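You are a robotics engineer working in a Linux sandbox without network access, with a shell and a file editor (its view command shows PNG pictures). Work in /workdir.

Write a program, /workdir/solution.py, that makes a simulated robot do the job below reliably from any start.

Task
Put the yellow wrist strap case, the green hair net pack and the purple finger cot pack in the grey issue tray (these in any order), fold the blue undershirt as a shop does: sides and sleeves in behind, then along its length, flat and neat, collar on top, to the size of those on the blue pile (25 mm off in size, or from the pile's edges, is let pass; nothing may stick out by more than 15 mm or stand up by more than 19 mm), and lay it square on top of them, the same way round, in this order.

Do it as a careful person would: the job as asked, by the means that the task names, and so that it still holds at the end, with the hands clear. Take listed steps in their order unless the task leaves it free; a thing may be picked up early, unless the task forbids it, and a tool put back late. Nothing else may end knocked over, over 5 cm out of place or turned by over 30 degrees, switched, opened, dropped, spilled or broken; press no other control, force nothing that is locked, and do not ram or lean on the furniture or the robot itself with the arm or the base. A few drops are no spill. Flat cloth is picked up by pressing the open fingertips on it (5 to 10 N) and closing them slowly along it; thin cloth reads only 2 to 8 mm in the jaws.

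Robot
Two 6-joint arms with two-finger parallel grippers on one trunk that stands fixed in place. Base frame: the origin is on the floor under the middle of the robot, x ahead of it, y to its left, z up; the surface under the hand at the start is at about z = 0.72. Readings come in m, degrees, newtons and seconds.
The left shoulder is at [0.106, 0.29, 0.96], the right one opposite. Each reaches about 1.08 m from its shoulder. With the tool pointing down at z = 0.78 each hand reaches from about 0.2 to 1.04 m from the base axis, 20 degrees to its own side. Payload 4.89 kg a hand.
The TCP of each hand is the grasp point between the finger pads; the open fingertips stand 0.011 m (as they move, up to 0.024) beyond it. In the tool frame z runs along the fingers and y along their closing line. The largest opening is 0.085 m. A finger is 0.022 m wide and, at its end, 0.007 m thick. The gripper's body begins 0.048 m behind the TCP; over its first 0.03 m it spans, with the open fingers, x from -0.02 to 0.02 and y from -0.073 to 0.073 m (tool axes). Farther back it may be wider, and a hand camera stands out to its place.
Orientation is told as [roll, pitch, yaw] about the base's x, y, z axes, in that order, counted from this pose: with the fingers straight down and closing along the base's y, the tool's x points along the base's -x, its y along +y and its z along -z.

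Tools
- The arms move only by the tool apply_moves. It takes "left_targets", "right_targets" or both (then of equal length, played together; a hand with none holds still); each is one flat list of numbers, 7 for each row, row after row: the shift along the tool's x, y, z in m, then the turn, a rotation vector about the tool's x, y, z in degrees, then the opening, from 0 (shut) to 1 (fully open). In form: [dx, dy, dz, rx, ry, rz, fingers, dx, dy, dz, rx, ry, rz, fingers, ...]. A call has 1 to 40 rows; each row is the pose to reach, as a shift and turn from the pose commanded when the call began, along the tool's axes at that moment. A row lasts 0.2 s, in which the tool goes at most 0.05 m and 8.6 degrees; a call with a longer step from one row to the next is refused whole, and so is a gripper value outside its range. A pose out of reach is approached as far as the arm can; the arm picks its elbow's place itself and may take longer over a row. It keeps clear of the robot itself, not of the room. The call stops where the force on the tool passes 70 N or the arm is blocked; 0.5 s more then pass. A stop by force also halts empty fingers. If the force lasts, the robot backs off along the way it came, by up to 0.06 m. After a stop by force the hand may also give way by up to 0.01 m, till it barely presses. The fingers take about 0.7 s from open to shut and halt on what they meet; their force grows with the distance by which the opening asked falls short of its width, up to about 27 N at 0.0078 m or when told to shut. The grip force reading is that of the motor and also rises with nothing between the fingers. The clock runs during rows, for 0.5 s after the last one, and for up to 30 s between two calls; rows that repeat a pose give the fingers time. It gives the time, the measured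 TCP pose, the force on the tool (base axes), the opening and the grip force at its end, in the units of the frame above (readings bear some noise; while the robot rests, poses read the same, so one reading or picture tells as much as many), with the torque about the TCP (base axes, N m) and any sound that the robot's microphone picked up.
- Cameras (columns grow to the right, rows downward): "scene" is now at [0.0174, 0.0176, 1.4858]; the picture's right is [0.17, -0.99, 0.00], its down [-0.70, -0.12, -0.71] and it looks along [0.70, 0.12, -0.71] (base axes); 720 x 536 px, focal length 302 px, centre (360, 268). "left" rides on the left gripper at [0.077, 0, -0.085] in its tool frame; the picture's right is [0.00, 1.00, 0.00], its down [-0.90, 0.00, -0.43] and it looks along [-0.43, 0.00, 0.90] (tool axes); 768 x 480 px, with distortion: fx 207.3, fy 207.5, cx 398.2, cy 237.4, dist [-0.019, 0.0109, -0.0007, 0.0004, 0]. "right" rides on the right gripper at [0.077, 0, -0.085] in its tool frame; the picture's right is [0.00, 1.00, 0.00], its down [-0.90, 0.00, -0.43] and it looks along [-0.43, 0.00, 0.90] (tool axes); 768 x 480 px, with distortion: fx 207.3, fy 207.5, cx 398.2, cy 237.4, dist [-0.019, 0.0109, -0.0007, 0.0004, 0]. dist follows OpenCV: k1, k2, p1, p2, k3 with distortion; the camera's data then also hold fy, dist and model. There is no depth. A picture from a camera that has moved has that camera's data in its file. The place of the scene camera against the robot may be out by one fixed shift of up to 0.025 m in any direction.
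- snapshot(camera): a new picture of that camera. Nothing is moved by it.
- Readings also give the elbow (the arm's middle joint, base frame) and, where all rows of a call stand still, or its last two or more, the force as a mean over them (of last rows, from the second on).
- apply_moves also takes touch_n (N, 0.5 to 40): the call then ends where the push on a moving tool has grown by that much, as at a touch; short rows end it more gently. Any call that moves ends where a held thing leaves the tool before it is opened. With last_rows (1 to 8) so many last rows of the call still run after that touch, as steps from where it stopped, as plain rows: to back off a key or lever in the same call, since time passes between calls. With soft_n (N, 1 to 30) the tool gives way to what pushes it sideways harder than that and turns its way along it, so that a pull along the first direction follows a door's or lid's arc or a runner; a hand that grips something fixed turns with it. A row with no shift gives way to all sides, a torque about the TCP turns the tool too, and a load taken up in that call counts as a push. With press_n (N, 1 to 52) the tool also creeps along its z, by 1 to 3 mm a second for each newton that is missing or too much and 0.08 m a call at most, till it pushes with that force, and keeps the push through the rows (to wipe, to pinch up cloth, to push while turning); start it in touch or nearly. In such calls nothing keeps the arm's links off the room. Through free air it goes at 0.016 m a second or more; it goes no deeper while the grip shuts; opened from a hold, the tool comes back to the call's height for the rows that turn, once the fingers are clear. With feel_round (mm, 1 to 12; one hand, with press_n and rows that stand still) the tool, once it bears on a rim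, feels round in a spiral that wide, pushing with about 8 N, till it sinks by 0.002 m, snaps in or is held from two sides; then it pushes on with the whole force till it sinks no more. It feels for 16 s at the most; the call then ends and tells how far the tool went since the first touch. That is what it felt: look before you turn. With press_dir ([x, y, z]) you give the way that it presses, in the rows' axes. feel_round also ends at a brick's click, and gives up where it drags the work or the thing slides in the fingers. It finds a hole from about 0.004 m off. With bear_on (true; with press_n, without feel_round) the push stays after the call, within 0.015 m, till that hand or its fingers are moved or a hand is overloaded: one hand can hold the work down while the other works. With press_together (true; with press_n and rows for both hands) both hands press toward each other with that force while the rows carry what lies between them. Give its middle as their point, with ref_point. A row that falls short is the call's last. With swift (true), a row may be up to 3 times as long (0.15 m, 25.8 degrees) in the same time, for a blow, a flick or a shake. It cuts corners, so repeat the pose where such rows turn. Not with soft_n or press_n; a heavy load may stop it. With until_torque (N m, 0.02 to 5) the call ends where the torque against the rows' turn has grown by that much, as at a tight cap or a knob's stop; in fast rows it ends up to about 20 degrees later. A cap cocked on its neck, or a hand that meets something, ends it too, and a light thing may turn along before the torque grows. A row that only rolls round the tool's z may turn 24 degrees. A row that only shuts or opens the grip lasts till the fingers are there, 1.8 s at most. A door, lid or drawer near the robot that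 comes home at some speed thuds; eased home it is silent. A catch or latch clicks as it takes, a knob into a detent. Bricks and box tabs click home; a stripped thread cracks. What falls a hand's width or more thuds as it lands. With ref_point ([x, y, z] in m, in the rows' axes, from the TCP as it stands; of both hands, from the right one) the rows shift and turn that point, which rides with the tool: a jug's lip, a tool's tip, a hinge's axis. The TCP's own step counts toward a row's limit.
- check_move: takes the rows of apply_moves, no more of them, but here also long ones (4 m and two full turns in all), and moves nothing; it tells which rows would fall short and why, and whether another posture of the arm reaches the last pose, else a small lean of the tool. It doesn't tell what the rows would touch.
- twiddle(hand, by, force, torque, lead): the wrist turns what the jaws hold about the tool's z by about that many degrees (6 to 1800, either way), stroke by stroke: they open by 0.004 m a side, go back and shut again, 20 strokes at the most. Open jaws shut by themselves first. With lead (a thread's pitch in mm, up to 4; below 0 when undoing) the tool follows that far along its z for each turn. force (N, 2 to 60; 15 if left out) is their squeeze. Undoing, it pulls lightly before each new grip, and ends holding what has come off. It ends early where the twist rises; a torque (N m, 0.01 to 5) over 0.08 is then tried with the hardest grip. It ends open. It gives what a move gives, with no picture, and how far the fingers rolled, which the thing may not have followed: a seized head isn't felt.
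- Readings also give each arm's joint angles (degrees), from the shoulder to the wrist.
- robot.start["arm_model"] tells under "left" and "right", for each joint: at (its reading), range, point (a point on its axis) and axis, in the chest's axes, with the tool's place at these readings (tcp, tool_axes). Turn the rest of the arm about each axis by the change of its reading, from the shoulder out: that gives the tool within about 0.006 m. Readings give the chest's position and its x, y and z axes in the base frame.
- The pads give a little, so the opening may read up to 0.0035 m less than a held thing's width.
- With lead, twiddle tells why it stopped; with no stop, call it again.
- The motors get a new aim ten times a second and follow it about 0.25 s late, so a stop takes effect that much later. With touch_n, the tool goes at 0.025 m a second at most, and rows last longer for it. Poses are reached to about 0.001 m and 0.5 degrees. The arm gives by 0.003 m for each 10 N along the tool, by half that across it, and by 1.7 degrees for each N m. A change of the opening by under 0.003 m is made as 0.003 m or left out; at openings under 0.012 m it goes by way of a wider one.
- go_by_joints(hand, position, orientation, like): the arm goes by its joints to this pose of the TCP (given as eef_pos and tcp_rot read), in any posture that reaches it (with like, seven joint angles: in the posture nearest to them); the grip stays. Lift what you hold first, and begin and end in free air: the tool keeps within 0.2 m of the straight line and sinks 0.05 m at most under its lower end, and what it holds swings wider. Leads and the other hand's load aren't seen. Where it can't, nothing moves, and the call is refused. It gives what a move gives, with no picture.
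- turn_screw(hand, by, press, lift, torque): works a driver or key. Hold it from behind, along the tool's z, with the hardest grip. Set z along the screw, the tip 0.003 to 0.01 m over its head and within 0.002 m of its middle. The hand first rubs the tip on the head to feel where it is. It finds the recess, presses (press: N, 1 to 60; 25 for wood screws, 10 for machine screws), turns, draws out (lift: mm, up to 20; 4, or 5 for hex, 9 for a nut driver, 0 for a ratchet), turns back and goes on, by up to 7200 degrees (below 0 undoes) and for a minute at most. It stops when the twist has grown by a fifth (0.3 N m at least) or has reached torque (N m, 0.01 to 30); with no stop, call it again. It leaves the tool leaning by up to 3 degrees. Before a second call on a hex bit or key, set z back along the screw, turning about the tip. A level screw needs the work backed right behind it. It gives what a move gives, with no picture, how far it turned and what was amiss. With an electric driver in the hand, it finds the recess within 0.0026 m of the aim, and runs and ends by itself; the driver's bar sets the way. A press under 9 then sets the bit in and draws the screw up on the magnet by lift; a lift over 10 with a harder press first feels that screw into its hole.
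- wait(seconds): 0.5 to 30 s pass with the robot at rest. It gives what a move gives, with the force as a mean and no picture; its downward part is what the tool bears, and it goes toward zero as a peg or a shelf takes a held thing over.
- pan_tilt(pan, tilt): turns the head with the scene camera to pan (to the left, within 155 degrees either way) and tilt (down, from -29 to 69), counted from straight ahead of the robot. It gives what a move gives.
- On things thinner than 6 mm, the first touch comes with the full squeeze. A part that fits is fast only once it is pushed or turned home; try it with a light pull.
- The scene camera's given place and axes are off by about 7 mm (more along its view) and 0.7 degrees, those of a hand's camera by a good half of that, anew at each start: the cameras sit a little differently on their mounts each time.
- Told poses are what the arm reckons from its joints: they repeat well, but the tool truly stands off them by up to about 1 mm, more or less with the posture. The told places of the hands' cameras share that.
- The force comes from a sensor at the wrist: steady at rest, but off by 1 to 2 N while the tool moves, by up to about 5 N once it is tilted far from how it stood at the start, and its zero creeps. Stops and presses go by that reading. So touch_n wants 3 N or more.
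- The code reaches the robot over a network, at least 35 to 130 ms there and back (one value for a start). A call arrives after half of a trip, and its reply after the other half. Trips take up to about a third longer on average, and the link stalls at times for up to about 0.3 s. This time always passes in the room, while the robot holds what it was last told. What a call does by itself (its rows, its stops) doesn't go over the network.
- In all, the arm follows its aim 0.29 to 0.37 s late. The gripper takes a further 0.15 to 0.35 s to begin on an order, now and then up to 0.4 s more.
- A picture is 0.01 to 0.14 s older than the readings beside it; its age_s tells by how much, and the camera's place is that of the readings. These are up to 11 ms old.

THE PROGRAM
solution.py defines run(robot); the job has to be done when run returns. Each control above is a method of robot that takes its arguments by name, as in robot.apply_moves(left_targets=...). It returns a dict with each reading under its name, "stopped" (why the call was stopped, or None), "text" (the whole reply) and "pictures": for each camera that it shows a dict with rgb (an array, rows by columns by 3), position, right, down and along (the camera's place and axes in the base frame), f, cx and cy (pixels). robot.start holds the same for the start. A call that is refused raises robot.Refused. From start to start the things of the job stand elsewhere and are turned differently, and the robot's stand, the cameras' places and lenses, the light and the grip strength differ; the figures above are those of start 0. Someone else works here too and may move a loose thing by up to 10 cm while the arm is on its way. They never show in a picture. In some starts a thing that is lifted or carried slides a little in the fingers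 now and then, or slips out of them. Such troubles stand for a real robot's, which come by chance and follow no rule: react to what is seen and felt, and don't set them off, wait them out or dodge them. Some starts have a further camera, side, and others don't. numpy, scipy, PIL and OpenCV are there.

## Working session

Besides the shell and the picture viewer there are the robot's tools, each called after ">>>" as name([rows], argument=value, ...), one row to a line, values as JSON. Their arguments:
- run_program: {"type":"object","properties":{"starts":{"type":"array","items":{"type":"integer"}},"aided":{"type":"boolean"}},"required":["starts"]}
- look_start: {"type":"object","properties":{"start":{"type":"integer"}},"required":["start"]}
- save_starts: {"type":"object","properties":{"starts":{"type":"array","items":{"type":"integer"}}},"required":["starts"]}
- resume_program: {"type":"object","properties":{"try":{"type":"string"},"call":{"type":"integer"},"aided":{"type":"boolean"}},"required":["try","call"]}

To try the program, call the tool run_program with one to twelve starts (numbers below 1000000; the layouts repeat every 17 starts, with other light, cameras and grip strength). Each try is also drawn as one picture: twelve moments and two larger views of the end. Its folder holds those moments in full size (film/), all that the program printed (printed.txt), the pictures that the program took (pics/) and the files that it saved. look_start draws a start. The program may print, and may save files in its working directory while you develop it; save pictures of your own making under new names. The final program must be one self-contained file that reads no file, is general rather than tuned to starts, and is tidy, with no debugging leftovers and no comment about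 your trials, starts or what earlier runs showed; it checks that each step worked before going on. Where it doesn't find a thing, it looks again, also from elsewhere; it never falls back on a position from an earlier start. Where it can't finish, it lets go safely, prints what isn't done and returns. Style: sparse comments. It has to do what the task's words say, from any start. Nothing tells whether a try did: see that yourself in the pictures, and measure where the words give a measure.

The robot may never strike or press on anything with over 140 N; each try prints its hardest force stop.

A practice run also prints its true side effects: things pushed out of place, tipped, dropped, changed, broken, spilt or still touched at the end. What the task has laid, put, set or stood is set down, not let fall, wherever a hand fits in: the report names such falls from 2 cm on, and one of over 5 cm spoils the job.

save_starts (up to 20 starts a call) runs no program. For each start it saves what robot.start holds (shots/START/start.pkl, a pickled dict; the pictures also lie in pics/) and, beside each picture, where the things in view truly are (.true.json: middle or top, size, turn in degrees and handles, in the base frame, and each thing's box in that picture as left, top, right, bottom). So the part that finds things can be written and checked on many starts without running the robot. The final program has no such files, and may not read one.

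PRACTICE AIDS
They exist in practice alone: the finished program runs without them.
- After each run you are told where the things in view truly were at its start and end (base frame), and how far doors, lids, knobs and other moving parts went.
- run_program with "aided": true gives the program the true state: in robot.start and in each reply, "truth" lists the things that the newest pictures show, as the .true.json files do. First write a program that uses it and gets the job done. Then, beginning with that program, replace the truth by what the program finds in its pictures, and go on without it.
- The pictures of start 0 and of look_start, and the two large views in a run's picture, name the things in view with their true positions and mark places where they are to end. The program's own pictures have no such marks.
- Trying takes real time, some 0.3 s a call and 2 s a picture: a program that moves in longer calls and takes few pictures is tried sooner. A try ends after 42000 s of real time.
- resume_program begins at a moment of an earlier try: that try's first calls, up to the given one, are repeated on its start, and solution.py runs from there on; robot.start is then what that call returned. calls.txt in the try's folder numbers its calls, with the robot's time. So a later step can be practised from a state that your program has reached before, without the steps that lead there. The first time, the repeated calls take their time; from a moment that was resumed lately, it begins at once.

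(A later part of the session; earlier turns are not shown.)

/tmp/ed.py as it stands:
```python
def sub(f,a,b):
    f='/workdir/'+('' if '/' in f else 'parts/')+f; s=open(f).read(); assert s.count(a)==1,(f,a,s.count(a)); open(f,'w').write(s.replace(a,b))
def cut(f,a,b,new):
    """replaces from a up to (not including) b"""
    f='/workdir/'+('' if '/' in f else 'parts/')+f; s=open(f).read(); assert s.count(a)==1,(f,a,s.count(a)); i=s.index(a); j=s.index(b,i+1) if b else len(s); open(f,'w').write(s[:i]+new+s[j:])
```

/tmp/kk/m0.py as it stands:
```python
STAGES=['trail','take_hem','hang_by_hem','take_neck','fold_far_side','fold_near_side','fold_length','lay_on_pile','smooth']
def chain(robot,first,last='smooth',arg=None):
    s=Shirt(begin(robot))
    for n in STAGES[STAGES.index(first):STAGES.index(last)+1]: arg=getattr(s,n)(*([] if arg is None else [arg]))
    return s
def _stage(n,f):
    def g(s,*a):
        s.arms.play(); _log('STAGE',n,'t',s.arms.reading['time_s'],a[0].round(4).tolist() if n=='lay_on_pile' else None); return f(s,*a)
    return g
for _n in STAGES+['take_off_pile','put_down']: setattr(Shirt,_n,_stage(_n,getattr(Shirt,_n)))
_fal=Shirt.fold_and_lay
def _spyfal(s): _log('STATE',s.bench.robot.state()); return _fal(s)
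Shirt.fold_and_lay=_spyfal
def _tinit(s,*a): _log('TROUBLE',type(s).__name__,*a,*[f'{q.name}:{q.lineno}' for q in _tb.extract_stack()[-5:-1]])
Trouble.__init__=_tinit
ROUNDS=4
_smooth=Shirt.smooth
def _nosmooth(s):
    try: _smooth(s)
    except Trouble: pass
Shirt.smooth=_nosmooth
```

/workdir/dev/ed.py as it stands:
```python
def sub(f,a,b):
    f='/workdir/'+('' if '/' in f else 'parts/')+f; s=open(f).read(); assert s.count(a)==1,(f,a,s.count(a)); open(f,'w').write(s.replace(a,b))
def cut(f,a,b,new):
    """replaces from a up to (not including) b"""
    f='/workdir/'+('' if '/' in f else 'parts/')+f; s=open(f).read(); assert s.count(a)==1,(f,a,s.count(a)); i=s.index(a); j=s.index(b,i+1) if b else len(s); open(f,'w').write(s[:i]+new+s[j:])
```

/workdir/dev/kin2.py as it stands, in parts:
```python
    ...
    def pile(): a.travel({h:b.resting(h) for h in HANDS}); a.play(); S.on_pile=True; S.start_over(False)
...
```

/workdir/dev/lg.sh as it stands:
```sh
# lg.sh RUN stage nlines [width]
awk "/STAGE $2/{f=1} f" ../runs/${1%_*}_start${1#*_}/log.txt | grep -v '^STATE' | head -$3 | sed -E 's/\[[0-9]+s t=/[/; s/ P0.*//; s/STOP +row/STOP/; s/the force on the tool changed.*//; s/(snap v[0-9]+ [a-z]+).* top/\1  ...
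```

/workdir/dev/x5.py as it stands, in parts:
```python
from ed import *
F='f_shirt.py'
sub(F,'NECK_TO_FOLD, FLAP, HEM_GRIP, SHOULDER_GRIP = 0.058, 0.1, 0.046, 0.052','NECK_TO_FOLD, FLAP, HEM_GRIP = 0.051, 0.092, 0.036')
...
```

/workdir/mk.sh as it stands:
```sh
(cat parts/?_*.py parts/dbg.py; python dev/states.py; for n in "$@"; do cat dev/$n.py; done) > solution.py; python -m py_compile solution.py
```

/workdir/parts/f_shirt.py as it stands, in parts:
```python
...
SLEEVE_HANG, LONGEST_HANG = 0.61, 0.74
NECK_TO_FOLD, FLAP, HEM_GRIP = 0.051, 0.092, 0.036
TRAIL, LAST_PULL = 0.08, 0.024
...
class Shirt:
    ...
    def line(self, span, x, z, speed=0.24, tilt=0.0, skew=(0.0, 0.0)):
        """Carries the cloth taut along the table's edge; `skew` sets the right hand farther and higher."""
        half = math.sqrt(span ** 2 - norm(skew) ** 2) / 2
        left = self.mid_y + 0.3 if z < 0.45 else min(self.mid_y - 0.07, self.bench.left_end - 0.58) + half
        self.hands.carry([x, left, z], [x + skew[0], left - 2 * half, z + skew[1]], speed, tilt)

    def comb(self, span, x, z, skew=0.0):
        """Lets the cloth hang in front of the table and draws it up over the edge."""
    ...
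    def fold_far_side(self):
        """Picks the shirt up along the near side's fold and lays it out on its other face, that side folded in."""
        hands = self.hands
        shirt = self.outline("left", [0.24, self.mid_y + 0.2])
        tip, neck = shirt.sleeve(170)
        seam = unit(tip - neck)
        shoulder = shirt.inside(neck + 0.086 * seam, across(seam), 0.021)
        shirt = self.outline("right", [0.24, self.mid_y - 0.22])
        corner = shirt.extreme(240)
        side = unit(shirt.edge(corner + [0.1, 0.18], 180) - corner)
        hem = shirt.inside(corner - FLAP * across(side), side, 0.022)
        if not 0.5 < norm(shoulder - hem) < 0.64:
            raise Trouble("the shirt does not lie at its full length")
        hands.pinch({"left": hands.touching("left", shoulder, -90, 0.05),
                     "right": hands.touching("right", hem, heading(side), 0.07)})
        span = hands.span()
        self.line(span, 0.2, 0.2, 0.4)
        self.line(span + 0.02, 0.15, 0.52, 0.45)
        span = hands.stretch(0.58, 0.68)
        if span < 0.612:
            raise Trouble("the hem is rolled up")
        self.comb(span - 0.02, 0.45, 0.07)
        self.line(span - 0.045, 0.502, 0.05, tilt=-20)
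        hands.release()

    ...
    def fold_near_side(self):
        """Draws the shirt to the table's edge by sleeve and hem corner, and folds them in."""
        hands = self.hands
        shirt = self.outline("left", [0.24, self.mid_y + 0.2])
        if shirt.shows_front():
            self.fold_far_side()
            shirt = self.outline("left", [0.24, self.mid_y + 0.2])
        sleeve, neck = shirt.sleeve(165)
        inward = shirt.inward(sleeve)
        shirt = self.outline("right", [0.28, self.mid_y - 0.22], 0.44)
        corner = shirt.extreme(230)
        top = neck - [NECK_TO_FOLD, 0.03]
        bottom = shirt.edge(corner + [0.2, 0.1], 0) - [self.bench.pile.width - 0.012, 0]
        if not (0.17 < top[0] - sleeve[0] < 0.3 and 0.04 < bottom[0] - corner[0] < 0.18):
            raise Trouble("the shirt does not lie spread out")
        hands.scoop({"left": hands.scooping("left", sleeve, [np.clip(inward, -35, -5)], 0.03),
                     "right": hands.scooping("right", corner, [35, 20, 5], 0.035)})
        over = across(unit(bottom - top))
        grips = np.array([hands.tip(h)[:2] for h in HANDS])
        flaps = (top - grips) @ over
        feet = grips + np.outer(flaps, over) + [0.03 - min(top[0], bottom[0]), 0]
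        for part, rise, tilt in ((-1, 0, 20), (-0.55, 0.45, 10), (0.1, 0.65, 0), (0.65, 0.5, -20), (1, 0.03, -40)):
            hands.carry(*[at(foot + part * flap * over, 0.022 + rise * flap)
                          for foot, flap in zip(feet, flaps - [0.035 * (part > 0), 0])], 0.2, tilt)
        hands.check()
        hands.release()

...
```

```bash
cd /workdir; cat parts/d_bench.py; cat parts/dbg.py; cat dev/m0.py dev/m1.py dev/m3.py
```

```text
# ---------------------------------------------------------------- the bench

EYE = np.array([0.077, 0.0, -0.085])
LOOK_LEANS = (10, -5, 20, 30, 40, 50)
TRAY_LEANS = (0, 15, 28, 38, 46)


class Bench:
    """Finds the table, the tray and the pile, and points the cameras."""

    def __init__(self, robot):
        self.robot, self.arms = robot, Arms(robot)
        self.mount = {h: [Camera(self.arms, h, robot.start["pictures"][h]).mount_error()] for h in HANDS}
        self.left_end = self.tray = self.pile = None

    def picture(self, name):
        return self.robot.snapshot(camera=name)["pictures"][name]

    def look(self, name, **window):
        return View(Camera(self.arms, name, self.picture(name), *self.mount.get(name, ())), **window)

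    def calibrate(self, hand, xy, height=0.4):
        """Finds the shift and tilt of a hand's camera from pictures of one place, taken a third of a turn apart."""
        arms, shifts, maps = self.arms, self.mount[hand][:1], []
        turns = [tool(arms.bearing(hand, xy) + spin) for spin in (-60, 60)]
        poses = [Pose(at(xy, height) - axes @ EYE, axes, JAW) for axes in turns]
        if not all(arms.reaches(hand, pose) for pose in poses):
            return
        for pose in poses[::-1]:
            arms.settle({hand: pose})
            shifts.append(Camera(arms, hand, self.picture(hand)).mount_error())
        self.mount[hand] = [np.median(shifts, axis=0)]
        for pose in poses:
            arms.settle({hand: pose})
            view = self.look(hand, x=xy[0] + SPAN * 0.18, y=xy[1] + SPAN * 0.18, step=0.001)
            maps.append(np.float32(ndimage.gaussian_laplace(view.light, 3) * ~grown(~view.seen, 12)))
        moved = (np.array(cv2.minMaxLoc(cv2.matchTemplate(maps[0], maps[1][25:-25, 25:-25], cv2.TM_CCORR))[3]) - 25) / 1000
        error = turns[1][:, :2] @ np.linalg.solve((turns[0] - turns[1])[:2, :2], moved)
        spin, camera = np.cross(UP, error) / pose.p[2], view.camera
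        self.mount[hand] = [self.mount[hand][0] + camera.axes @ np.cross(spin, camera.eye - pose.p), camera.axes @ spin]

    def vantage(self, hand, xy, height=0.44, leans=LOOK_LEANS, other=None):
        """A pose from which the hand's camera has xy in the part of its picture that is free of fingers."""
        arms = self.arms
        for lean in leans:
            for yaw in (0, arms.bearing(hand, xy)):
                axes = tool(yaw, lean)
                eye = at(xy - direction(yaw) * height * math.tan(math.radians(lean + 10)), height)
                pose = Pose(eye - axes @ EYE, axes, JAW)
                if arms.reaches(hand, pose) and arms.gap({hand: pose, OTHER[hand]: other or arms.pose(OTHER[hand])}, False) > 0.018:
                    return pose
        raise Trouble(f"the {hand} camera cannot be brought to look at {np.round(xy, 2)}")

    def look_at(self, hand, xy, height=0.44, leans=LOOK_LEANS, alone=False, **window):
        """Looks with a hand's camera; with `alone`, the other hand goes out of the way."""
        goals = {OTHER[hand]: self.resting(OTHER[hand])} if alone else {}
        goals[hand] = self.vantage(hand, np.array(xy), height, leans, goals.get(OTHER[hand]))
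        self.arms.settle(goals)
        return self.look(hand, **window)

    def resting(self, hand):
        base = self.arms.base[hand][:2]
        way = np.array([0.1, self.left_end - (0.25 if hand == "left" else 1.15)]) - base
        xy = base + unit(way) * np.clip(norm(way), 0.45, 0.55)
        return Pose(at(xy, 0.33), tool(heading(way), 10), JAW)

    def find_table(self):
        arms = self.arms
        for name in ("right", "left", "scene"):
            view = self.look(name, x=(-0.1, 1.1), y=(-0.9, 0.7))
            strength, angle, depth = find_edge(view, np.arange(-70, 70, 0.5))
            if strength > 12:
                break
        else:
            raise Trouble("the table's edge is not to be seen")
        arms.set_frame(arms.origin + at(direction(angle) * depth, 0), turn(UP, angle))
        self.find_ends(("right", "scene", "left"), (0.3, 0.9))

    def find_ends(self, names, y):
        strength, _, offset = max(find_edge(self.look(name, x=(0.0, 0.6), y=y), [-90]) for name in names)
        if strength < 3:
            raise Trouble("the table's left end is not to be seen")
        self.left_end, self.arms.walls = -offset, WALL_GAP * SPAN - offset - [TABLE_WIDTH, 0]

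    def find_pile(self):
        arms = self.arms
        arms.travel({"left": self.resting("left")})
        for xy in ([0.3, self.left_end - 1.0], [0.4, self.left_end - 1.1], [0.35, self.left_end - 0.8]):
            pile = find_pile(self.look_at("right", xy, 0.55), 0.05)
            if pile:
                break
        else:
            raise Trouble("the pile is not to be seen")
        axes = tool(arms.bearing("right", pile.xy))
        arms.travel({"right": Pose(at(pile.point(-0.05, 0), 0.12), axes, 0.03)})
        arms.play()
        arms.move("right", by=-0.09 * UP, speed=0.2)
        arms.play(touch_n=3)
        pile.height = arms.measured("right").p[2] - tip_drop(axes, 0.03)
        arms.move("right", by=0.06 * UP)
        self.pile = pile
        self.calibrate("right", pile.point(-0.1, 0.07))
        self.calibrate("left", np.array([min(0.1, arms.base["left"][0] + 0.75), self.left_end - 0.29]))
        self.find_ends(["left"], self.left_end + SPAN * 0.08)
        self.measure_pile()

    def measure_pile(self):
        for height in (0.44, 0.55):
            pile = find_pile(self.look_at("right", self.pile.xy + [0.06, 0], height, alone=True), self.pile.height, self.pile)
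            if pile:
                self.pile = pile
                return
        raise Trouble("the pile cannot be measured")


# ---------------------------------------------------------------- packs

class Packs:
    """Puts the three packs in the tray."""

    def __init__(self, bench):
        self.bench, self.arms = bench, bench.arms
        self.area = np.array([0.28, bench.left_end - 0.27])
        self.hand = min(HANDS, key=lambda h: norm(self.area - self.arms.base[h][:2]))
        self.found, self.home = {}, None

    def take_stock(self):
        """Finds the tray and the packs that are not in it, or that lie in the way of the others there."""
        bench, tray, stowed, astray, self.found = self.bench, None, set(), {}, {}
        for offset, height in (([0, 0], 0.46), ([0.15, 0], 0.36), ([-0.1, 0], 0.33), ([0.05, -0.15], 0.4)):
            view = bench.look_at(self.hand, self.area + offset, height, y=(bench.left_end - 0.8, bench.left_end))
            tray = find_tray(view) or tray
            for colour in set(PACKS) - stowed:
                if tray and (view.mask(colour) & (tray.outside(view.before(view.grid, 0.03)) < -0.008)).sum() > 60:
                    stowed.add(colour)
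                pack = find_pack(view, colour)
                if pack and tray and tray.outside(pack.corners()).max() > 0.01:
                    self.found[colour] = pack
                elif pack and tray and norm(pack.xy - self.slot(colour, tray)) > 0.015:
                    astray[colour] = pack
            missing = [colour + " pack" for colour in PACKS if colour not in stowed | set(self.found)]
            if not missing:
                bench.tray, self.found = tray, self.found and (astray or self.found)
                return
        raise Trouble("not to be seen: " + (", ".join(missing) if tray else "the tray"))

    def stow(self):
        bench, other = self.bench, OTHER[self.hand]
        self.arms.travel({other: bench.vantage(other, self.area - [0, 0.45]) if other == "right" else bench.resting(other)})
        tray_near = False
        for _ in range(14):
            self.take_stock()
            if not self.found:
                return
            self.measure_tray()
            ready = [colour for colour in self.found if self.plan(colour)]
            if ready:
                self.carry(max(ready, key=self.room))
            elif tray_near:
                colour = max(self.found, key=lambda colour: self.found[colour].xy[1])
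                self.nudge(colour, self.area - [0.1, 0] - self.found[colour].xy)
            tray_near = not ready and not tray_near and self.bring_tray_near()
        raise Trouble("the packs cannot be got into the tray")

    def room(self, colour):
        """Free space for the fingers beside a pack."""
        pack = self.found[colour]
        others = [box for name, box in self.found.items() if name != colour]
        sides = [pack.point(a, b) for a in SPAN * 0.015 for b in SPAN * pack.width / 2]
        return min(np.abs(box.outside(sides)).min() for box in others + [self.bench.tray])

    def slot(self, colour, tray):
        """The widest pack lies in the tray's near half, the others side by side behind it."""
        return tray.point(*{"yellow": (-0.048, 0.005), "green": (0.046, 0.0262), "purple": (0.047, -0.0312)}[colour])

    @staticmethod
    def hold(xy, yaw, lean, width, cant=0.0):
        axes = turn(at(direction(yaw), 0), cant) @ tool(yaw, lean)
        return Pose(at(xy, 0.019 + abs(cant) / 4000) - 0.012 * axes[:, 2], axes, width)

    def within_reach(self, pose):
        return all(self.arms.reaches(self.hand, pose.but(by=UP * z)) for z in (-0.01, 0.1))

    def plan(self, colour):
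        """The grip's yaw and cant at the pack, its yaw at the tray and its lean; None if there is none."""
        pack, tray = self.found[colour], self.bench.tray
        for cant, lean in itertools.product((0, 12, -12), (0, 12, -12, 22, -25, -35)):
            options = []
            for pick, place in itertools.product((pack.yaw, pack.yaw + 180), (tray.yaw, tray.yaw + 180)):
                poses = [self.hold(pack.xy, pick, lean, JAW, cant), self.hold(self.slot(colour, tray), place, lean, JAW)]
                rolls = [self.arms.roll(self.hand, pose) for pose in poses]
                if all(map(self.within_reach, poses)):
                    options.append((abs(rolls[0] - rolls[1]) + abs(rolls[0]) / 2, pick, cant, place, lean))
            if options:
                return min(options)[1:]
        return None

    def pick(self, colour):
        arms, hand = self.arms, self.hand
        for _ in range(3):
            pack, plan = self.found[colour], self.plan(colour)
            if not plan:
                return None
            yaw, cant, place, lean = plan
            pose = self.hold(pack.xy, yaw, lean, JAW, cant)
            arms.settle({hand: pose.but(by=-0.085 * pose.axes[:, 2])})
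            view = self.bench.look(hand, x=pack.xy[0] + SPAN * 0.17, y=pack.xy[1] + SPAN * 0.17, step=0.001)
            seen = find_pack(view, colour)
            if not seen:
                return None
            self.found[colour] = seen
            if norm(seen.xy - pack.xy) < 0.015 and abs(wrap(seen.yaw - yaw, 180)) < 12:
                break
        else:
            return None
        opening = min(JAW, seen.width + 2 * np.clip(self.room(colour) - 0.014, 0.005, 0.012))
        pose = self.hold(seen.xy, yaw + wrap(seen.yaw - yaw, 180), lean, opening, cant)
        arms.go({hand: pose.but(by=0.028 * UP)}, 0.2, rows=3)
        arms.play()
        arms.go({hand: pose}, 0.2)
        if arms.play(touch_n=6):
            arms.move(hand, by=0.05 * UP)
            return self.nudge(colour)
        for squeeze in (0.004, 0.007):
            arms.move(hand, width=seen.width - squeeze)
            arms.move(hand, rows=1)
            arms.play()
            if arms.squeezes(hand):
                return place, lean
        return self.let_go(opening)

    def let_go(self, opening):
        self.arms.move(self.hand, width=opening)
        self.arms.move(self.hand, rows=1)
        self.arms.move(self.hand, by=0.06 * UP, speed=0.15)
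        self.arms.play()

    def carry(self, colour):
        arms, hand, bench = self.arms, self.hand, self.bench
        grip = self.pick(colour)
        if not grip:
            return
        origin, opening = arms.pose(hand), arms.width(hand) + 0.007
        goal = self.hold(self.slot(colour, bench.tray), *grip, origin.width).but(by=TRAY_FLOOR * UP)
        arms.move(hand, by=0.046 * UP, speed=0.15)
        for place in (goal, origin):
            arms.move(hand, rows=1)
            arms.go({hand: place.but(at(place.p, origin.p[2] + 0.046))}, 0.24)
            if arms.play() or not arms.squeezes(hand):
                break
            if place is goal and self.tray_moved():
                continue
            arms.move(hand, by=at(-self.slide(colour, place), 0))
            arms.move(hand, at(arms.pose(hand).p, place.p[2] + 0.005), speed=0.2)
            if not arms.play(touch_n=3):
                arms.move(hand, by=-0.005 * UP)
                break
            if place is origin or arms.pose(hand).p[2] < place.p[2] + 0.02:
                arms.move(hand, by=-0.003 * UP)
                break
            arms.move(hand, at(place.p, origin.p[2] + 0.046))
        self.let_go(opening)

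    def slide(self, colour, place):
        """How far the pack that hangs over its place has slid in the fingers."""
        pack, xy, along = self.found[colour], (place.p + 0.012 * place.axes[:, 2])[:2], unit(place.axes[:2, 0])
        view = self.bench.look(self.hand, x=xy[0] + SPAN * 0.1, y=xy[1] + SPAN * 0.1, step=0.001, floor=0.046)
        seen = view.grid[opened(view.mask(colour), 2)] @ along
        due = Box(*xy, heading(along), pack.length, pack.width, PACK_HEIGHT).shadow(view.eye) @ along
        return along * (np.clip(seen.max() - due.max(), -0.03, 0.03) if len(seen) else 0.0)

    def nudge(self, colour, way=None):
        """Slides a pack that the fingers cannot get around, with their tips on its top."""
        arms, hand, pack, tray = self.arms, self.hand, self.found[colour], self.bench.tray
        others = [box for box in (*self.found.values(), tray) if box is not pack]
        if tray.outside(pack.xy) < 0:
            way = self.slot(colour, tray) - pack.xy
        elif way is None:
            way = pack.xy - min(others, key=lambda box: box.outside(pack.xy)).xy
        poses = [self.hold(pack.xy, arms.bearing(hand, pack.xy), lean, 0.012) for lean in (0, 15, 30)]
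        pose = next((pose for pose in poses if arms.reaches(hand, pose.but(by=0.1 * UP))), poses[-1])
        arms.travel({hand: pose.but(by=0.07 * UP)})
        arms.play()
        arms.go({hand: pose.but(by=0.01 * UP)}, 0.2)
        if arms.play(touch_n=3):
            arms.move(hand, by=-0.001 * UP)
            arms.move(hand, by=at(unit(way) * min(norm(way), 0.03), 0), speed=0.05)
        arms.move(hand, by=0.05 * UP)

    def tray_moved(self):
        """Whether the other hand's camera sees bare table where the tray's floor should be."""
        tray = self.bench.tray
        view = self.bench.look(OTHER[self.hand], y=(tray.xy[1] - 0.6, tray.xy[1] + 0.2))
        bare = opened(view.seen & (view.light > 0.8), 10)
        return (bare & (tray.outside(view.grid) < -0.005)).sum() * view.step ** 2 > 0.0015

    def rim(self, tray, lean):
        """The fingers astride the tray's right wall."""
        axes = tool(tray.yaw, lean)
        return Pose(at(tray.point(0.034 - tray.length / 2, 0.0015 - tray.width / 2), 0.012 + tip_drop(axes, 0)), axes, 0.028)

    def lean_for(self, *trays, leans=TRAY_LEANS):
        return next((lean for lean in leans
                     if all(self.arms.reaches(self.hand, self.rim(tray, lean).but(by=z * UP))
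                            for tray in trays for z in (0, 0.06))), None)

    def bring_tray_near(self):
        tray = self.bench.tray
        spots = sorted(itertools.product(np.arange(0.3, 0.55, 0.01), self.bench.left_end - np.arange(0.14, 0.35, 0.02)),
                       key=lambda xy: norm(xy - tray.xy))
        for place in (tray.placed(xy, self.arms.bearing(self.hand, xy)) for xy in spots):
            clear = all(place.outside(pack.corners()).min() > 0.03 for pack in self.found.values())
            slots = [self.slot(colour, place) + 0.015 for colour in PACKS]
            if clear and all(self.within_reach(self.hold(xy, place.yaw, 22, JAW)) for xy in slots):
                return self.move_tray(place)
        return False

    def parking(self):
        """A place for the tray that leaves the table's front part to the shirt."""
        tray = self.bench.tray
        places = (tray.placed([x, self.bench.left_end - 0.15], 0) for x in np.arange(0.66, tray.xy[0], -0.01))
        return next((place for place in places if self.lean_for(tray, place, leans=TRAY_LEANS[:-1]) is not None), tray)

    def measure_tray(self):
        bench, xy = self.bench, self.bench.tray.xy
        view = bench.look_at(self.hand, xy, 0.3, x=(0.1, 0.79), y=xy[1] + SPAN * 0.25)
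        bench.tray = find_tray(view) or bench.tray
        return view

    def move_tray(self, goal):
        arms, hand, bench = self.arms, self.hand, self.bench
        for _ in range(5):
            case, tray = find_pack(self.measure_tray(), "yellow"), bench.tray
            lean = self.lean_for(tray, goal)
            if lean is None or norm(tray.xy - goal.xy) < 0.015 and abs(tray.yaw - goal.yaw) < 8:
                break
            if case and (tray.xy - case.xy) @ direction(tray.yaw + 90) > 0.014:
                self.found = {"yellow": case}
                self.nudge("yellow")
            pose = self.rim(tray, lean)
            arms.travel({hand: pose.but(by=0.06 * UP)})
            arms.go({hand: pose.but(by=0.03 * UP)}, 0.2)
            arms.play()
            arms.go({hand: pose}, 0.2)
            if not arms.play(touch_n=5):
                arms.move(hand, width=0.0)
                arms.play()
            if 0.0008 < arms.width(hand) < 0.008:
                arms.go({hand: self.rim(goal, lean).but(width=0.0, by=0.001 * UP)}, 0.12)
                self.home, bench.tray = self.home or tray, goal
            self.let_go(pose.width)
        return norm(bench.tray.xy - goal.xy) < 0.03


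import time as _time, pickle as _pickle, traceback as _tb
def _log(*a): print(*a, file=open('log.txt', 'a'))
STRICT = True
class Spy:
    def __init__(s, robot):
        s.r = robot; s.start = robot.start; s.t0 = _time.time(); s.n = 0; s.shirt = None; s.things = {}; s.bench = None; s.Refused = robot.Refused; s.k = 0
        s.note(robot.start); print('wall', _time.strftime('%H:%M:%S'))
    def note(s, r):
        for t in r.get('truth') or []:
            s.things[t['name']] = t
            if t['name'] == 'blue undershirt': s.shirt = t
    def keys(s): return s.bench.arms.local(s.shirt['own_corners'] + [s.shirt['neck']])
    def state(s):
        b = s.bench; a = b.arms; bx = lambda q: q and [*map(float, q.xy), float(q.yaw), float(q.length), float(q.width), float(q.height)]
        return dict(origin=a.origin.tolist(), frame=a.frame.tolist(), left_end=b.left_end and float(b.left_end), tray=bx(b.tray), pile=bx(b.pile), shift={h: np.array(v).tolist() for h, v in b.mount.items()})
    def __getattr__(s, name):
        def call(**kw):
            l = getattr(s.r, name)(**kw); s.note(l); a = s.bench.arms; s.n += name != 'snapshot'
            head = f"#{s.n} [{_time.time()-s.t0:.0f}s t={l.get('time_s')}]"
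            if name == 'snapshot':
                s.k += 1; p = dict(l['pictures'][kw['camera']]); cv2.imwrite(f'v{s.k:03d}.png', np.array(p.pop('rgb'))[..., ::-1])
                _pickle.dump(dict(pic=p, name=kw['camera'], reading={k: v for k, v in a.reading.items() if k != 'pictures'}, truth=l.get('truth'), **s.state()), open(f'v{s.k:03d}.pkl', 'wb'))
                t = [t for t in l.get('truth') or [] if t['name'] == 'blue undershirt']
                _log(f'  snap v{s.k:03d}', kw['camera'], *([np.round(s.keys(), 3).tolist(), 'top', t[0]['top_z']] if t else []), *['P%.3f,%.3f,%d' % (*a.local(q['centre'])[:2], q['yaw']) for q in l.get('truth') or [] if q['name'].startswith('folded')])
            else:
                hs = [h for h in HANDS if h + '_targets' in kw]
                _log(head, name if name != 'apply_moves' else len(kw[hs[0] + '_targets']) // 7, *[f'{k}={v}' for k, v in kw.items() if 'targets' not in k and k not in ('swift', 'press_dir')],
                      *[f"|{h[0]} {np.round(a.local(l[h+'_eef_pos']),3).tolist()} F{np.round(l[h+'_wrist_force'] @ a.frame, 1).tolist()} w{l[h+'_gripper_width']}".replace(', ', ',') for h in hs], ('STOP ' + l['stopped'][10:70]) if l['stopped'] else '')
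            if STRICT and l.get('stopped') and 'touch_n' not in kw and 'held thing' not in l['stopped']: raise RuntimeError(l['stopped'] + str([l[h + k] for h in HANDS for k in ('_joint angles', '_eef_pos', '_tcp_rot')]))
            return l
        return call
def restore(b, robot, d):
    b.robot, b.arms = robot, Arms(robot); a = b.arms; a.set_frame(np.array(d['origin']), np.array(d['frame'])); b.left_end = d['left_end']; a.walls = np.array([-1.412, 0.012]) + d['left_end'] if d['left_end'] else a.walls
    b.mount = {h: list(np.array(v).reshape(-1, 3)) for h, v in d['shift'].items()}; b.tray, b.pile = [d[k] and Box(*d[k]) for k in ('tray', 'pile')]
    for h in HANDS:
        if a.width(h) < 0.02 and a.reading[h + '_finger_force'] > 2: a.sent[h].width = 0.0
    return b
def begin(robot, state=None):
    if robot.start['time_s'] > 1: state = STATES[min(STATES, key=lambda t: abs(t - robot.start['time_s']))]
    r = Spy(robot); r.bench = restore(Bench.__new__(Bench), r, state) if state else Bench(r); return r.bench
def logged(f):
    def run(robot):
        try: f(robot)
        except Exception: _log('FAIL', *[f'{q.name}:{q.lineno}' for q in _tb.extract_tb(__import__('sys').exc_info()[2])], _tb.format_exc().splitlines()[-1])
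    return run
_play = Arms.play
def _spyplay(s, **kw):
    q = {h: list(s.queue[h]) or [s.sent[h]] for h in HANDS}
    try: return _play(s, **kw)
    except Trouble:
        n = max(map(len, q.values())); P = [{h: q[h][min(i, len(q[h]) - 1)] for h in HANDS} for i in range(n)]; G = [s.gap(p) for p in P]; i = int(np.argmin(G))
        _log('gaps', np.round(G, 2).tolist(), *[(h, np.round(p.p, 3), np.round(p.axes[:, 2], 2), s.links(h, p.p, p.axes) is not None, round(s.roll(h, p))) for h, p in P[i].items()]); raise
Arms.play = _spyplay
_slide = Packs.slide
def _spyslide(s, *a):
    v = _slide(s, *a); _log('slide', v.round(4)); return v
Packs.slide = _spyslide
_survey = Shirt.survey
def _spysurvey(s):
    try: return _survey(s)
    finally: _log('SURVEY', s.bench.robot.k)
Shirt.survey = _spysurvey
def PEEK(s): pass
STAGES=['pick_up','take_hem','hang_by_hem','take_neck','fold_far_side','fold_near_side','fold_length','lay_on_pile','finish']
def chain(robot,first,last='smooth',arg=None):
    s=Shirt(begin(robot))
    for n in STAGES[STAGES.index(first):STAGES.index(last)+1]: arg=getattr(s,n)(*([] if arg is None else [arg]))
    return s
def _stage(n,f):
    def g(s,*a):
        s.arms.play(); _log('STAGE',n.replace('pick_up','trail').replace('finish','smooth'),'t',s.arms.reading['time_s'],a[0].round(4).tolist() if n=='lay_on_pile' else None); return f(s,*a)
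    return g
for _n in STAGES+['take_off_pile','put_down']: setattr(Shirt,_n,_stage(_n,getattr(Shirt,_n)))
_fal=Shirt.fold_and_lay
def _spyfal(s): _log('STATE',s.bench.robot.state()); return _fal(s)
Shirt.fold_and_lay=_spyfal
def _tinit(s,*a): _log('TROUBLE',type(s).__name__,*a,*[f'{q.name}:{q.lineno}' for q in _tb.extract_stack()[-5:-1]])
Trouble.__init__=_tinit
ROUNDS=4
@logged
def run(robot):
    r=Spy(robot); j=Job(r); r.bench=j.bench; j.do()

def _peek(b,tag):
    b.arms.play(); t=[t for t in b.robot.r.snapshot(camera='right').get('truth') or [] if t['name']=='blue undershirt']; p=b.pile
    if t: _log('PEEK',tag,sorted((((b.arms.local(t[0]['corners'])[:,:2]-p.xy)@np.array([direction(p.yaw),direction(p.yaw+90)]).T)*1000).round().astype(int).tolist(),key=heading),[round(q[2]-.779,3) for q in t[0]['corners']])
_rel=Hands.release
def _prel(s,*a):
    if __import__('sys')._getframe(1).f_code.co_name=='lay_on_pile' and s.tip('left')[2]>0.06: _peek(s.arms.robot.bench,'laid')
    return _rel(s,*a)
Hands.release=_prel
_wo=Hands.wipe_off
def _pwo(s,hands,way):
    if len(hands)==1: _peek(s.arms.robot.bench,'pulled')
    return _wo(s,hands,way)
Hands.wipe_off=_pwo
ROUNDS=1
```

```bash
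cd /workdir/dev; grep -B12 -m1 TROUBLE ../runs/072_start155/log.txt | cut -c1-190; for r in 151 156 163 153; do echo == $r; sh lg.sh 072_$r fold_far_side 16 | grep '^#' | cut -c1-170 | tail -7; done
```

```text
#82 [1016s t=188.8] 6 |l [0.171,0.481,0.085] F[0.1,0.2,-0.7] w0.004 |r [0.085,0.054,0.083] F[-0.5,-0.2,-0.4] w0.0029 
STAGE hang_by_hem t 188.8 None
#83 [1046s t=190.8] 6 |l [0.121,0.222,0.543] F[-0.1,0.4,-0.2] w0.004 |r [0.119,-0.137,0.543] F[-0.8,-0.8,-0.5] w0.0029 
#84 [1089s t=194.5] 5 touch_n=3 |l [0.121,0.288,0.544] F[-0.2,-1.0,-0.5] w0.004 |r [0.119,-0.203,0.544] F[0.1,0.8,-0.4] w0.0029 STOP  row 2 (left hand): the force on the tool changed by as m
#85 [1183s t=202.8] 37 |l [0.434,0.47,0.182] F[0.3,0.5,-1.0] w0.004 |r [0.428,0.0,0.181] F[-0.2,-0.9,-0.3] w0.0029 
#86 [1224s t=205.6] 9 |l [0.424,0.405,0.168] F[0.2,0.4,-0.4] w0.0352 |r [0.413,-0.106,0.184] F[-0.6,-0.6,-0.4] w0.0029 
STAGE take_neck t 205.6 None
#87 [1255s t=207.7] 6 |l [0.158,0.276,0.29] F[0.3,0.2,-0.3] w0.0848 |r [0.413,-0.106,0.183] F[-0.2,-1.6,-0.3] w0.0029 
  snap v047 left [[0.432, 0.327, 0.044], [0.416, -0.101, 0.171], [0.21, -0.061, 0.027], [0.32, 0.448, 0.015], [0.151, 0.222, 0.002]] top 0.9 P0.279,-0.404,-102 P0.295,-0.411,-101 P0.289,-0.4
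#88 [1288s t=209.8] 6 |l [0.155,0.122,0.024] F[-1.4,0.9,7.3] w0.0452 |r [0.413,-0.106,0.183] F[-0.3,-0.8,-0.2] w0.0029 
#89 [1328s t=212.1] 1 |l [0.155,0.122,0.027] F[0.0,0.5,6.9] w0.0075 
#90 [1356s t=213.8] 8 |l [0.106,0.214,0.289] F[-0.2,0.0,0.0] w0.0 |r [0.353,-0.123,0.351] F[-0.4,-1.0,-0.2] w0.0029 STOP  row 4 (left hand): the held thing left the tool; the comman
TROUBLE Trouble a move was stopped attempt:1118 take_neck:1488 stretch:1309 check:1296
== 151
#90 [221.2] 1 |l [0.193,0.481,0.022] F[-0.2,1.8,10.1] w0.0509 |r [0.185,-0.113,0.018] F[-0.3,0.0,7.2] w0.0707 
#91 [223.4] 3 |l [0.193,0.481,0.026] F[-0.6,0.0,8.5] w0.004 |r [0.185,-0.113,0.026] F[0.9,1.3,8.9] w0.0051 
#92 [225.8] 7 |l [0.15,0.397,0.543] F[-0.2,-0.4,-1.1] w0.004 |r [0.149,-0.218,0.545] F[0.6,1.4,-1.0] w0.0045 
#93 [227.3] 1 touch_n=3 |l [0.15,0.409,0.543] F[-0.2,-2.7,-0.4] w0.004 |r [0.149,-0.23,0.544] F[0.3,2.9,-1.1] w0.0045 STOP 1 (left hand): 
#94 [233.2] 20 |l [0.444,0.501,0.094] F[-0.3,-0.8,-0.9] w0.004 |r [0.45,-0.117,0.095] F[0.4,1.2,-0.2] w0.0045 
#95 [235.1] 6 |l [0.5,0.496,0.157] F[-0.4,0.3,0.0] w0.0347 |r [0.486,-0.098,0.159] F[0.8,0.0,0.1] w0.0355 
#96 [237.2] 6 |l [0.185,0.403,0.33] F[-0.3,0.0,-0.7] w0.0851 |r [0.486,-0.098,0.16] F[0.6,0.1,0.6] w0.0355 
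== 156
#100 [251.9] 3 |l [0.187,0.286,0.026] F[0.5,0.0,6.4] w0.0051 |r [0.183,-0.319,0.026] F[1.1,0.0,6.6] w0.0044 
#101 [254.0] 7 |l [0.15,0.241,0.543] F[0.6,-1.5,-1.5] w0.0037 |r [0.148,-0.383,0.544] F[0.2,1.3,0.2] w0.0041 
#102 [255.4] 1 touch_n=3 |l [0.15,0.25,0.545] F[0.0,-2.7,-0.6] w0.0037 |r [0.148,-0.39,0.544] F[0.0,3.3,0.2] w0.0041 STOP 1 (right hand): 
#103 [260.2] 20 |l [0.449,0.3,0.092] F[0.2,-0.2,-0.8] w0.0037 |r [0.451,-0.322,0.094] F[0.0,0.7,0.1] w0.0041 
#104 [262.1] 6 |l [0.485,0.3,0.158] F[0.4,-0.2,-0.5] w0.0357 |r [0.486,-0.297,0.16] F[-0.8,-0.9,-0.4] w0.0354 
#105 [264.1] 6 |l [0.185,0.199,0.329] F[0.5,-0.3,0.0] w0.0853 |r [0.486,-0.296,0.16] F[-0.2,-0.7,0.1] w0.0354 
#106 [266.1] 6 |l [0.185,0.199,0.329] F[0.2,-0.1,-0.2] w0.0853 |r [0.21,-0.222,0.37] F[-0.5,-0.7,0.1] w0.0853 
== 163
#91 [226.3] 3 |l [0.201,0.286,0.026] F[-1.1,0.5,7.8] w0.0043 |r [0.176,-0.309,0.027] F[0.9,-0.1,8.5] w0.0053 
#92 [229.2] 7 |l [0.15,0.237,0.545] F[-0.6,-0.9,-1.0] w0.0043 |r [0.151,-0.378,0.544] F[-0.7,0.0,-1.2] w0.004 
#93 [230.6] 1 touch_n=3 |l [0.15,0.246,0.544] F[-0.0,-1.9,-0.8] w0.0043 |r [0.15,-0.386,0.544] F[-0.2,2.3,-0.5] w0.004 STOP 1 (right hand): 
#94 [236.2] 20 |l [0.449,0.299,0.095] F[-0.5,0.1,-0.9] w0.0043 |r [0.449,-0.314,0.094] F[0.0,0.2,-0.4] w0.004 
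#95 [239.6] 6 |l [0.499,0.298,0.157] F[-0.4,0.3,-0.1] w0.0357 |r [0.495,-0.289,0.156] F[-0.4,-0.6,0.0] w0.0353 
#96 [241.6] 6 |l [0.184,0.198,0.33] F[0.2,0.1,-0.5] w0.0853 |r [0.496,-0.289,0.155] F[-0.2,-0.8,-0.4] w0.0353 
#97 [243.7] 6 |l [0.184,0.198,0.33] F[0.1,0.2,-0.2] w0.0853 |r [0.209,-0.223,0.369] F[-0.2,-0.9,-0.6] w0.0849 
== 153
#88 [215.3] 3 |l [0.204,0.377,0.028] F[-0.9,0.0,6.7] w0.0039 |r [0.182,-0.193,0.028] F[-0.8,0.2,10.0] w0.0051 
#89 [218.2] 7 |l [0.15,0.29,0.543] F[-0.9,-1.4,0.2] w0.0036 |r [0.149,-0.308,0.545] F[-0.3,0.9,-0.3] w0.0051 
#90 [219.4] 2 touch_n=3 |l [0.15,0.296,0.544] F[0.3,-2.5,-0.3] w0.0036 |r [0.149,-0.314,0.544] F[-0.4,1.5,-0.4] w0.0051 STOP 1 (left hand): 
#91 [224.8] 16 |l [0.048,0.329,0.33] F[-1.3,-0.8,0.1] w0.0849 |r [0.18,0.09,0.772] F[-2.1,-3.1,-0.7] w0.0048 
#92 [229.7] 19 |l [0.048,0.329,0.33] F[-0.5,-0.2,0.7] w0.0849 |r [0.2,-0.12,0.168] F[-0.1,-0.6,-0.7] w0.0348 
#93 [231.2] 4 |l [0.208,0.372,0.304] F[-3.6,-1.6,3.1] w0.0849 |r [0.2,-0.12,0.168] F[-0.8,-0.5,0.2] w0.0348 
#94 [233.3] 5 |l [0.542,0.356,0.069] F[-2.7,-1.0,2.0] w0.0279 |r [0.2,-0.12,0.168] F[-0.9,-0.9,0.2] w0.0348 
```

```bash
cd /workdir/dev; cat sg.py; cat fin.py; python sg.py 072 | tail -15
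```

```text
"""sg.py batches: far and near edge profiles, before and after the near fold"""
from lib import *
import re
ims=[];A=[]
for d in sorted(sum((glob.glob(f'../runs/{b}_start*') for b in sys.argv[1].split(',')),[])):
    r=d[8:].replace('start',''); txt=open(d+'/log.txt').read()
    if 'STAGE lay_on_pile' not in txt: continue
    txt=txt.split('STAGE lay_on_pile')[0]; a,b=txt.split('STAGE fold_near_side')[-1].split('STAGE fold_length')[:2]
    row=[]
    for j,t in enumerate((a,b)):
        cl,c=[getcam((r,int(k))) for k in re.findall(r'snap v(\d+)',t)[:2]]; ol,o=[Outline(View(q),c.b.pile) for q in (cl,c)]
        y0=c.keys[4,1]-0.03; y1=c.keys[:2,1].max()+0.02; ys=np.linspace(y0,y1,5)
        E=lambda ang:np.array([(ol if i<2 else o).edge(np.array([0.2,y]),ang)[0] for i,y in enumerate(ys)])*1000
        try: f=E(0); n=E(180) if j else None
        except Trouble: break
        row+=list(f[1:]-f[0])+(list(f-n) if j else [])
        if len(ims)<12: ims.append(show(View(c,x=(-0.04,0.56),y=(-0.45,0.55),step=0.002),[],c.tag,scale=0.9))
    else: A.append(row); print(r,('%4d'*4+' |'+'%4d'*4+' |'+'%4d'*5)%tuple(row))
for v in (np.mean(A,0),np.std(A,0)): print(' '*7,('%4d'*4+' |'+'%4d'*4+' |'+'%4d'*5)%tuple(v))
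mont(ims,'/workdir/v/b.png',4,scale=1)
"""fin.py run[,run] [last]: reliefs"""
from lib import *
import re
ims=[]
for r in sys.argv[1].split(','):
  K=re.findall(r'SURVEY (\d+)',open(rundir(r)+'/log.txt').read())
  for k in ([K[int(i)] for i in sys.argv[2:]] if sys.argv[2:] and K else K):
    cams=[getcam((r,int(k)-i)) for i in (2,1,0)]; c=cams[1]; p=c.b.pile; t0=time.time()
    try: R_=Relief(cams,p)
    except Trouble as e: print(r,k,e); continue
    Z=R_.height; xy=p.point(R_.cells[...,:1],R_.cells[...,1:]); a=np.uint8(cv2.remap(c.rgb,c.project(np.insert(xy,2,p.height+0.012,axis=2)),None,1).clip(0,255))[::-1,::-1,::-1].copy()
    im=cv2.applyColorMap(np.uint8((Z/0.05).clip(0,1)*255),cv2.COLORMAP_JET); im[~R_.cloth]=0; im=im[::-1,::-1].copy(); q=np.percentile(Z[~grown(~R_.cloth,4)],[10,50,90,100])*1000
    for i in (a,im): cv2.rectangle(i,*[tuple(int(v/R_.STEP) for v in (0.19+s*p.width/2,0.23+s*p.length/2)) for s in (-1,1)],(0,0,255),1)
    px=lambda q:(int((0.19-q[1])/R_.STEP),int((0.23-q[0])/R_.STEP))
    for q_,w in R_.shortfalls(): cv2.arrowedLine(a,px(q_),px(q_+w),(0,255,255),1)
    for q_ in R_.seams(): cv2.circle(a,px(q_),2,(0,255,0),-1)
    t=c.T.get('blue undershirt'); cv2.putText(a,c.tag+(' top %d'%((t['top_z']-0.779)*1000+.5) if t else ''),(4,16),0,0.5,(0,0,255),1); cv2.putText(im,'%d %d %d %d'%tuple(q.round()),(4,16),0,0.5,(255,255,255),1); ims+=[a,im]
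    print(r,k,'out near,right / far,left',*[(R_.edges(m)*1000).round().astype(int).tolist() for m in (R_.cloth,R_.silhouette)],'true',(lambda C:((np.array([-C.min(0),C.max(0)])-[p.length/2,p.width/2])*1000).round().astype(int).tolist())((c.b.arms.local(t['corners'])[:,:2]-p.xy)@np.array([direction(p.yaw),direction(p.yaw+90)]).T) if t else '','%.1fs'%(time.time()-t0))
mont(ims,'/workdir/v/a.png',6 if len(ims)%8 else 8,scale=0.8 if len(ims)%8 else 0.7)
072_148   -9 -11  -9   6 |  -9  -9  -9   5 | 289 275 271 265 266
072_151  -11 -15 -11   6 |  -5   0   3  21 | 285 275 275 273 279
072_152  -15 -15  -9   2 |  -5   1   8  19 | 283 276 281 283 279
072_154   -3  -6   0  11 |  -3  -5   0  10 | 280 275 269 267 265
072_156   -9 -13  -9   1 |  -8  -8  -4   5 | 289 274 269 263 259
072_158  -17 -25 -17  -5 |  -7 -11   0   9 | 289 279 273 279 275
072_162  -17-397  -9  -1 |  -7  -1   2  12 | 283 275 279 277 275
072_163   -9 -13 -10   2 |  -9  -5   0  11 | 279 271 273 273 268
072_164  -15-403 -21  -7 |  -7  -7  -3  13 | 275 263 263 261 265
         -12-100 -10   1 |  -7  -5   0  12 | 283 274 272 271 270
           4 160   5   5 |   1   4   4   5 |   4   4   5   7   6
```

```bash
cd /workdir; cp -r parts parts_bak_072; cd dev; cat > e.py <<'E'
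from ed import *
sub('f_shirt.py','''        self.comb(span - 0.02, 0.45, 0.07)
        self.line(span - 0.045, 0.502, 0.05, tilt=-20)''','''        self.comb(span - 0.006, 0.48, 0.06)
        self.line(span - 0.045, 0.492, 0.05, tilt=-20)''')
sub('f_shirt.py','neck + 0.086 * seam','neck + 0.083 * seam')
sub('f_shirt.py','0.051, 0.092, 0.036','0.049, 0.094, 0.036')
sub('f_shirt.py','self.bench.pile.width - 0.012, 0]','self.bench.pile.width - 0.016, 0]')
E
python e.py; ROUTE=a timeout 550 python kin.py | tail; cd ..; sh mk.sh m0 m1 m3
```

```text
(no output)
```

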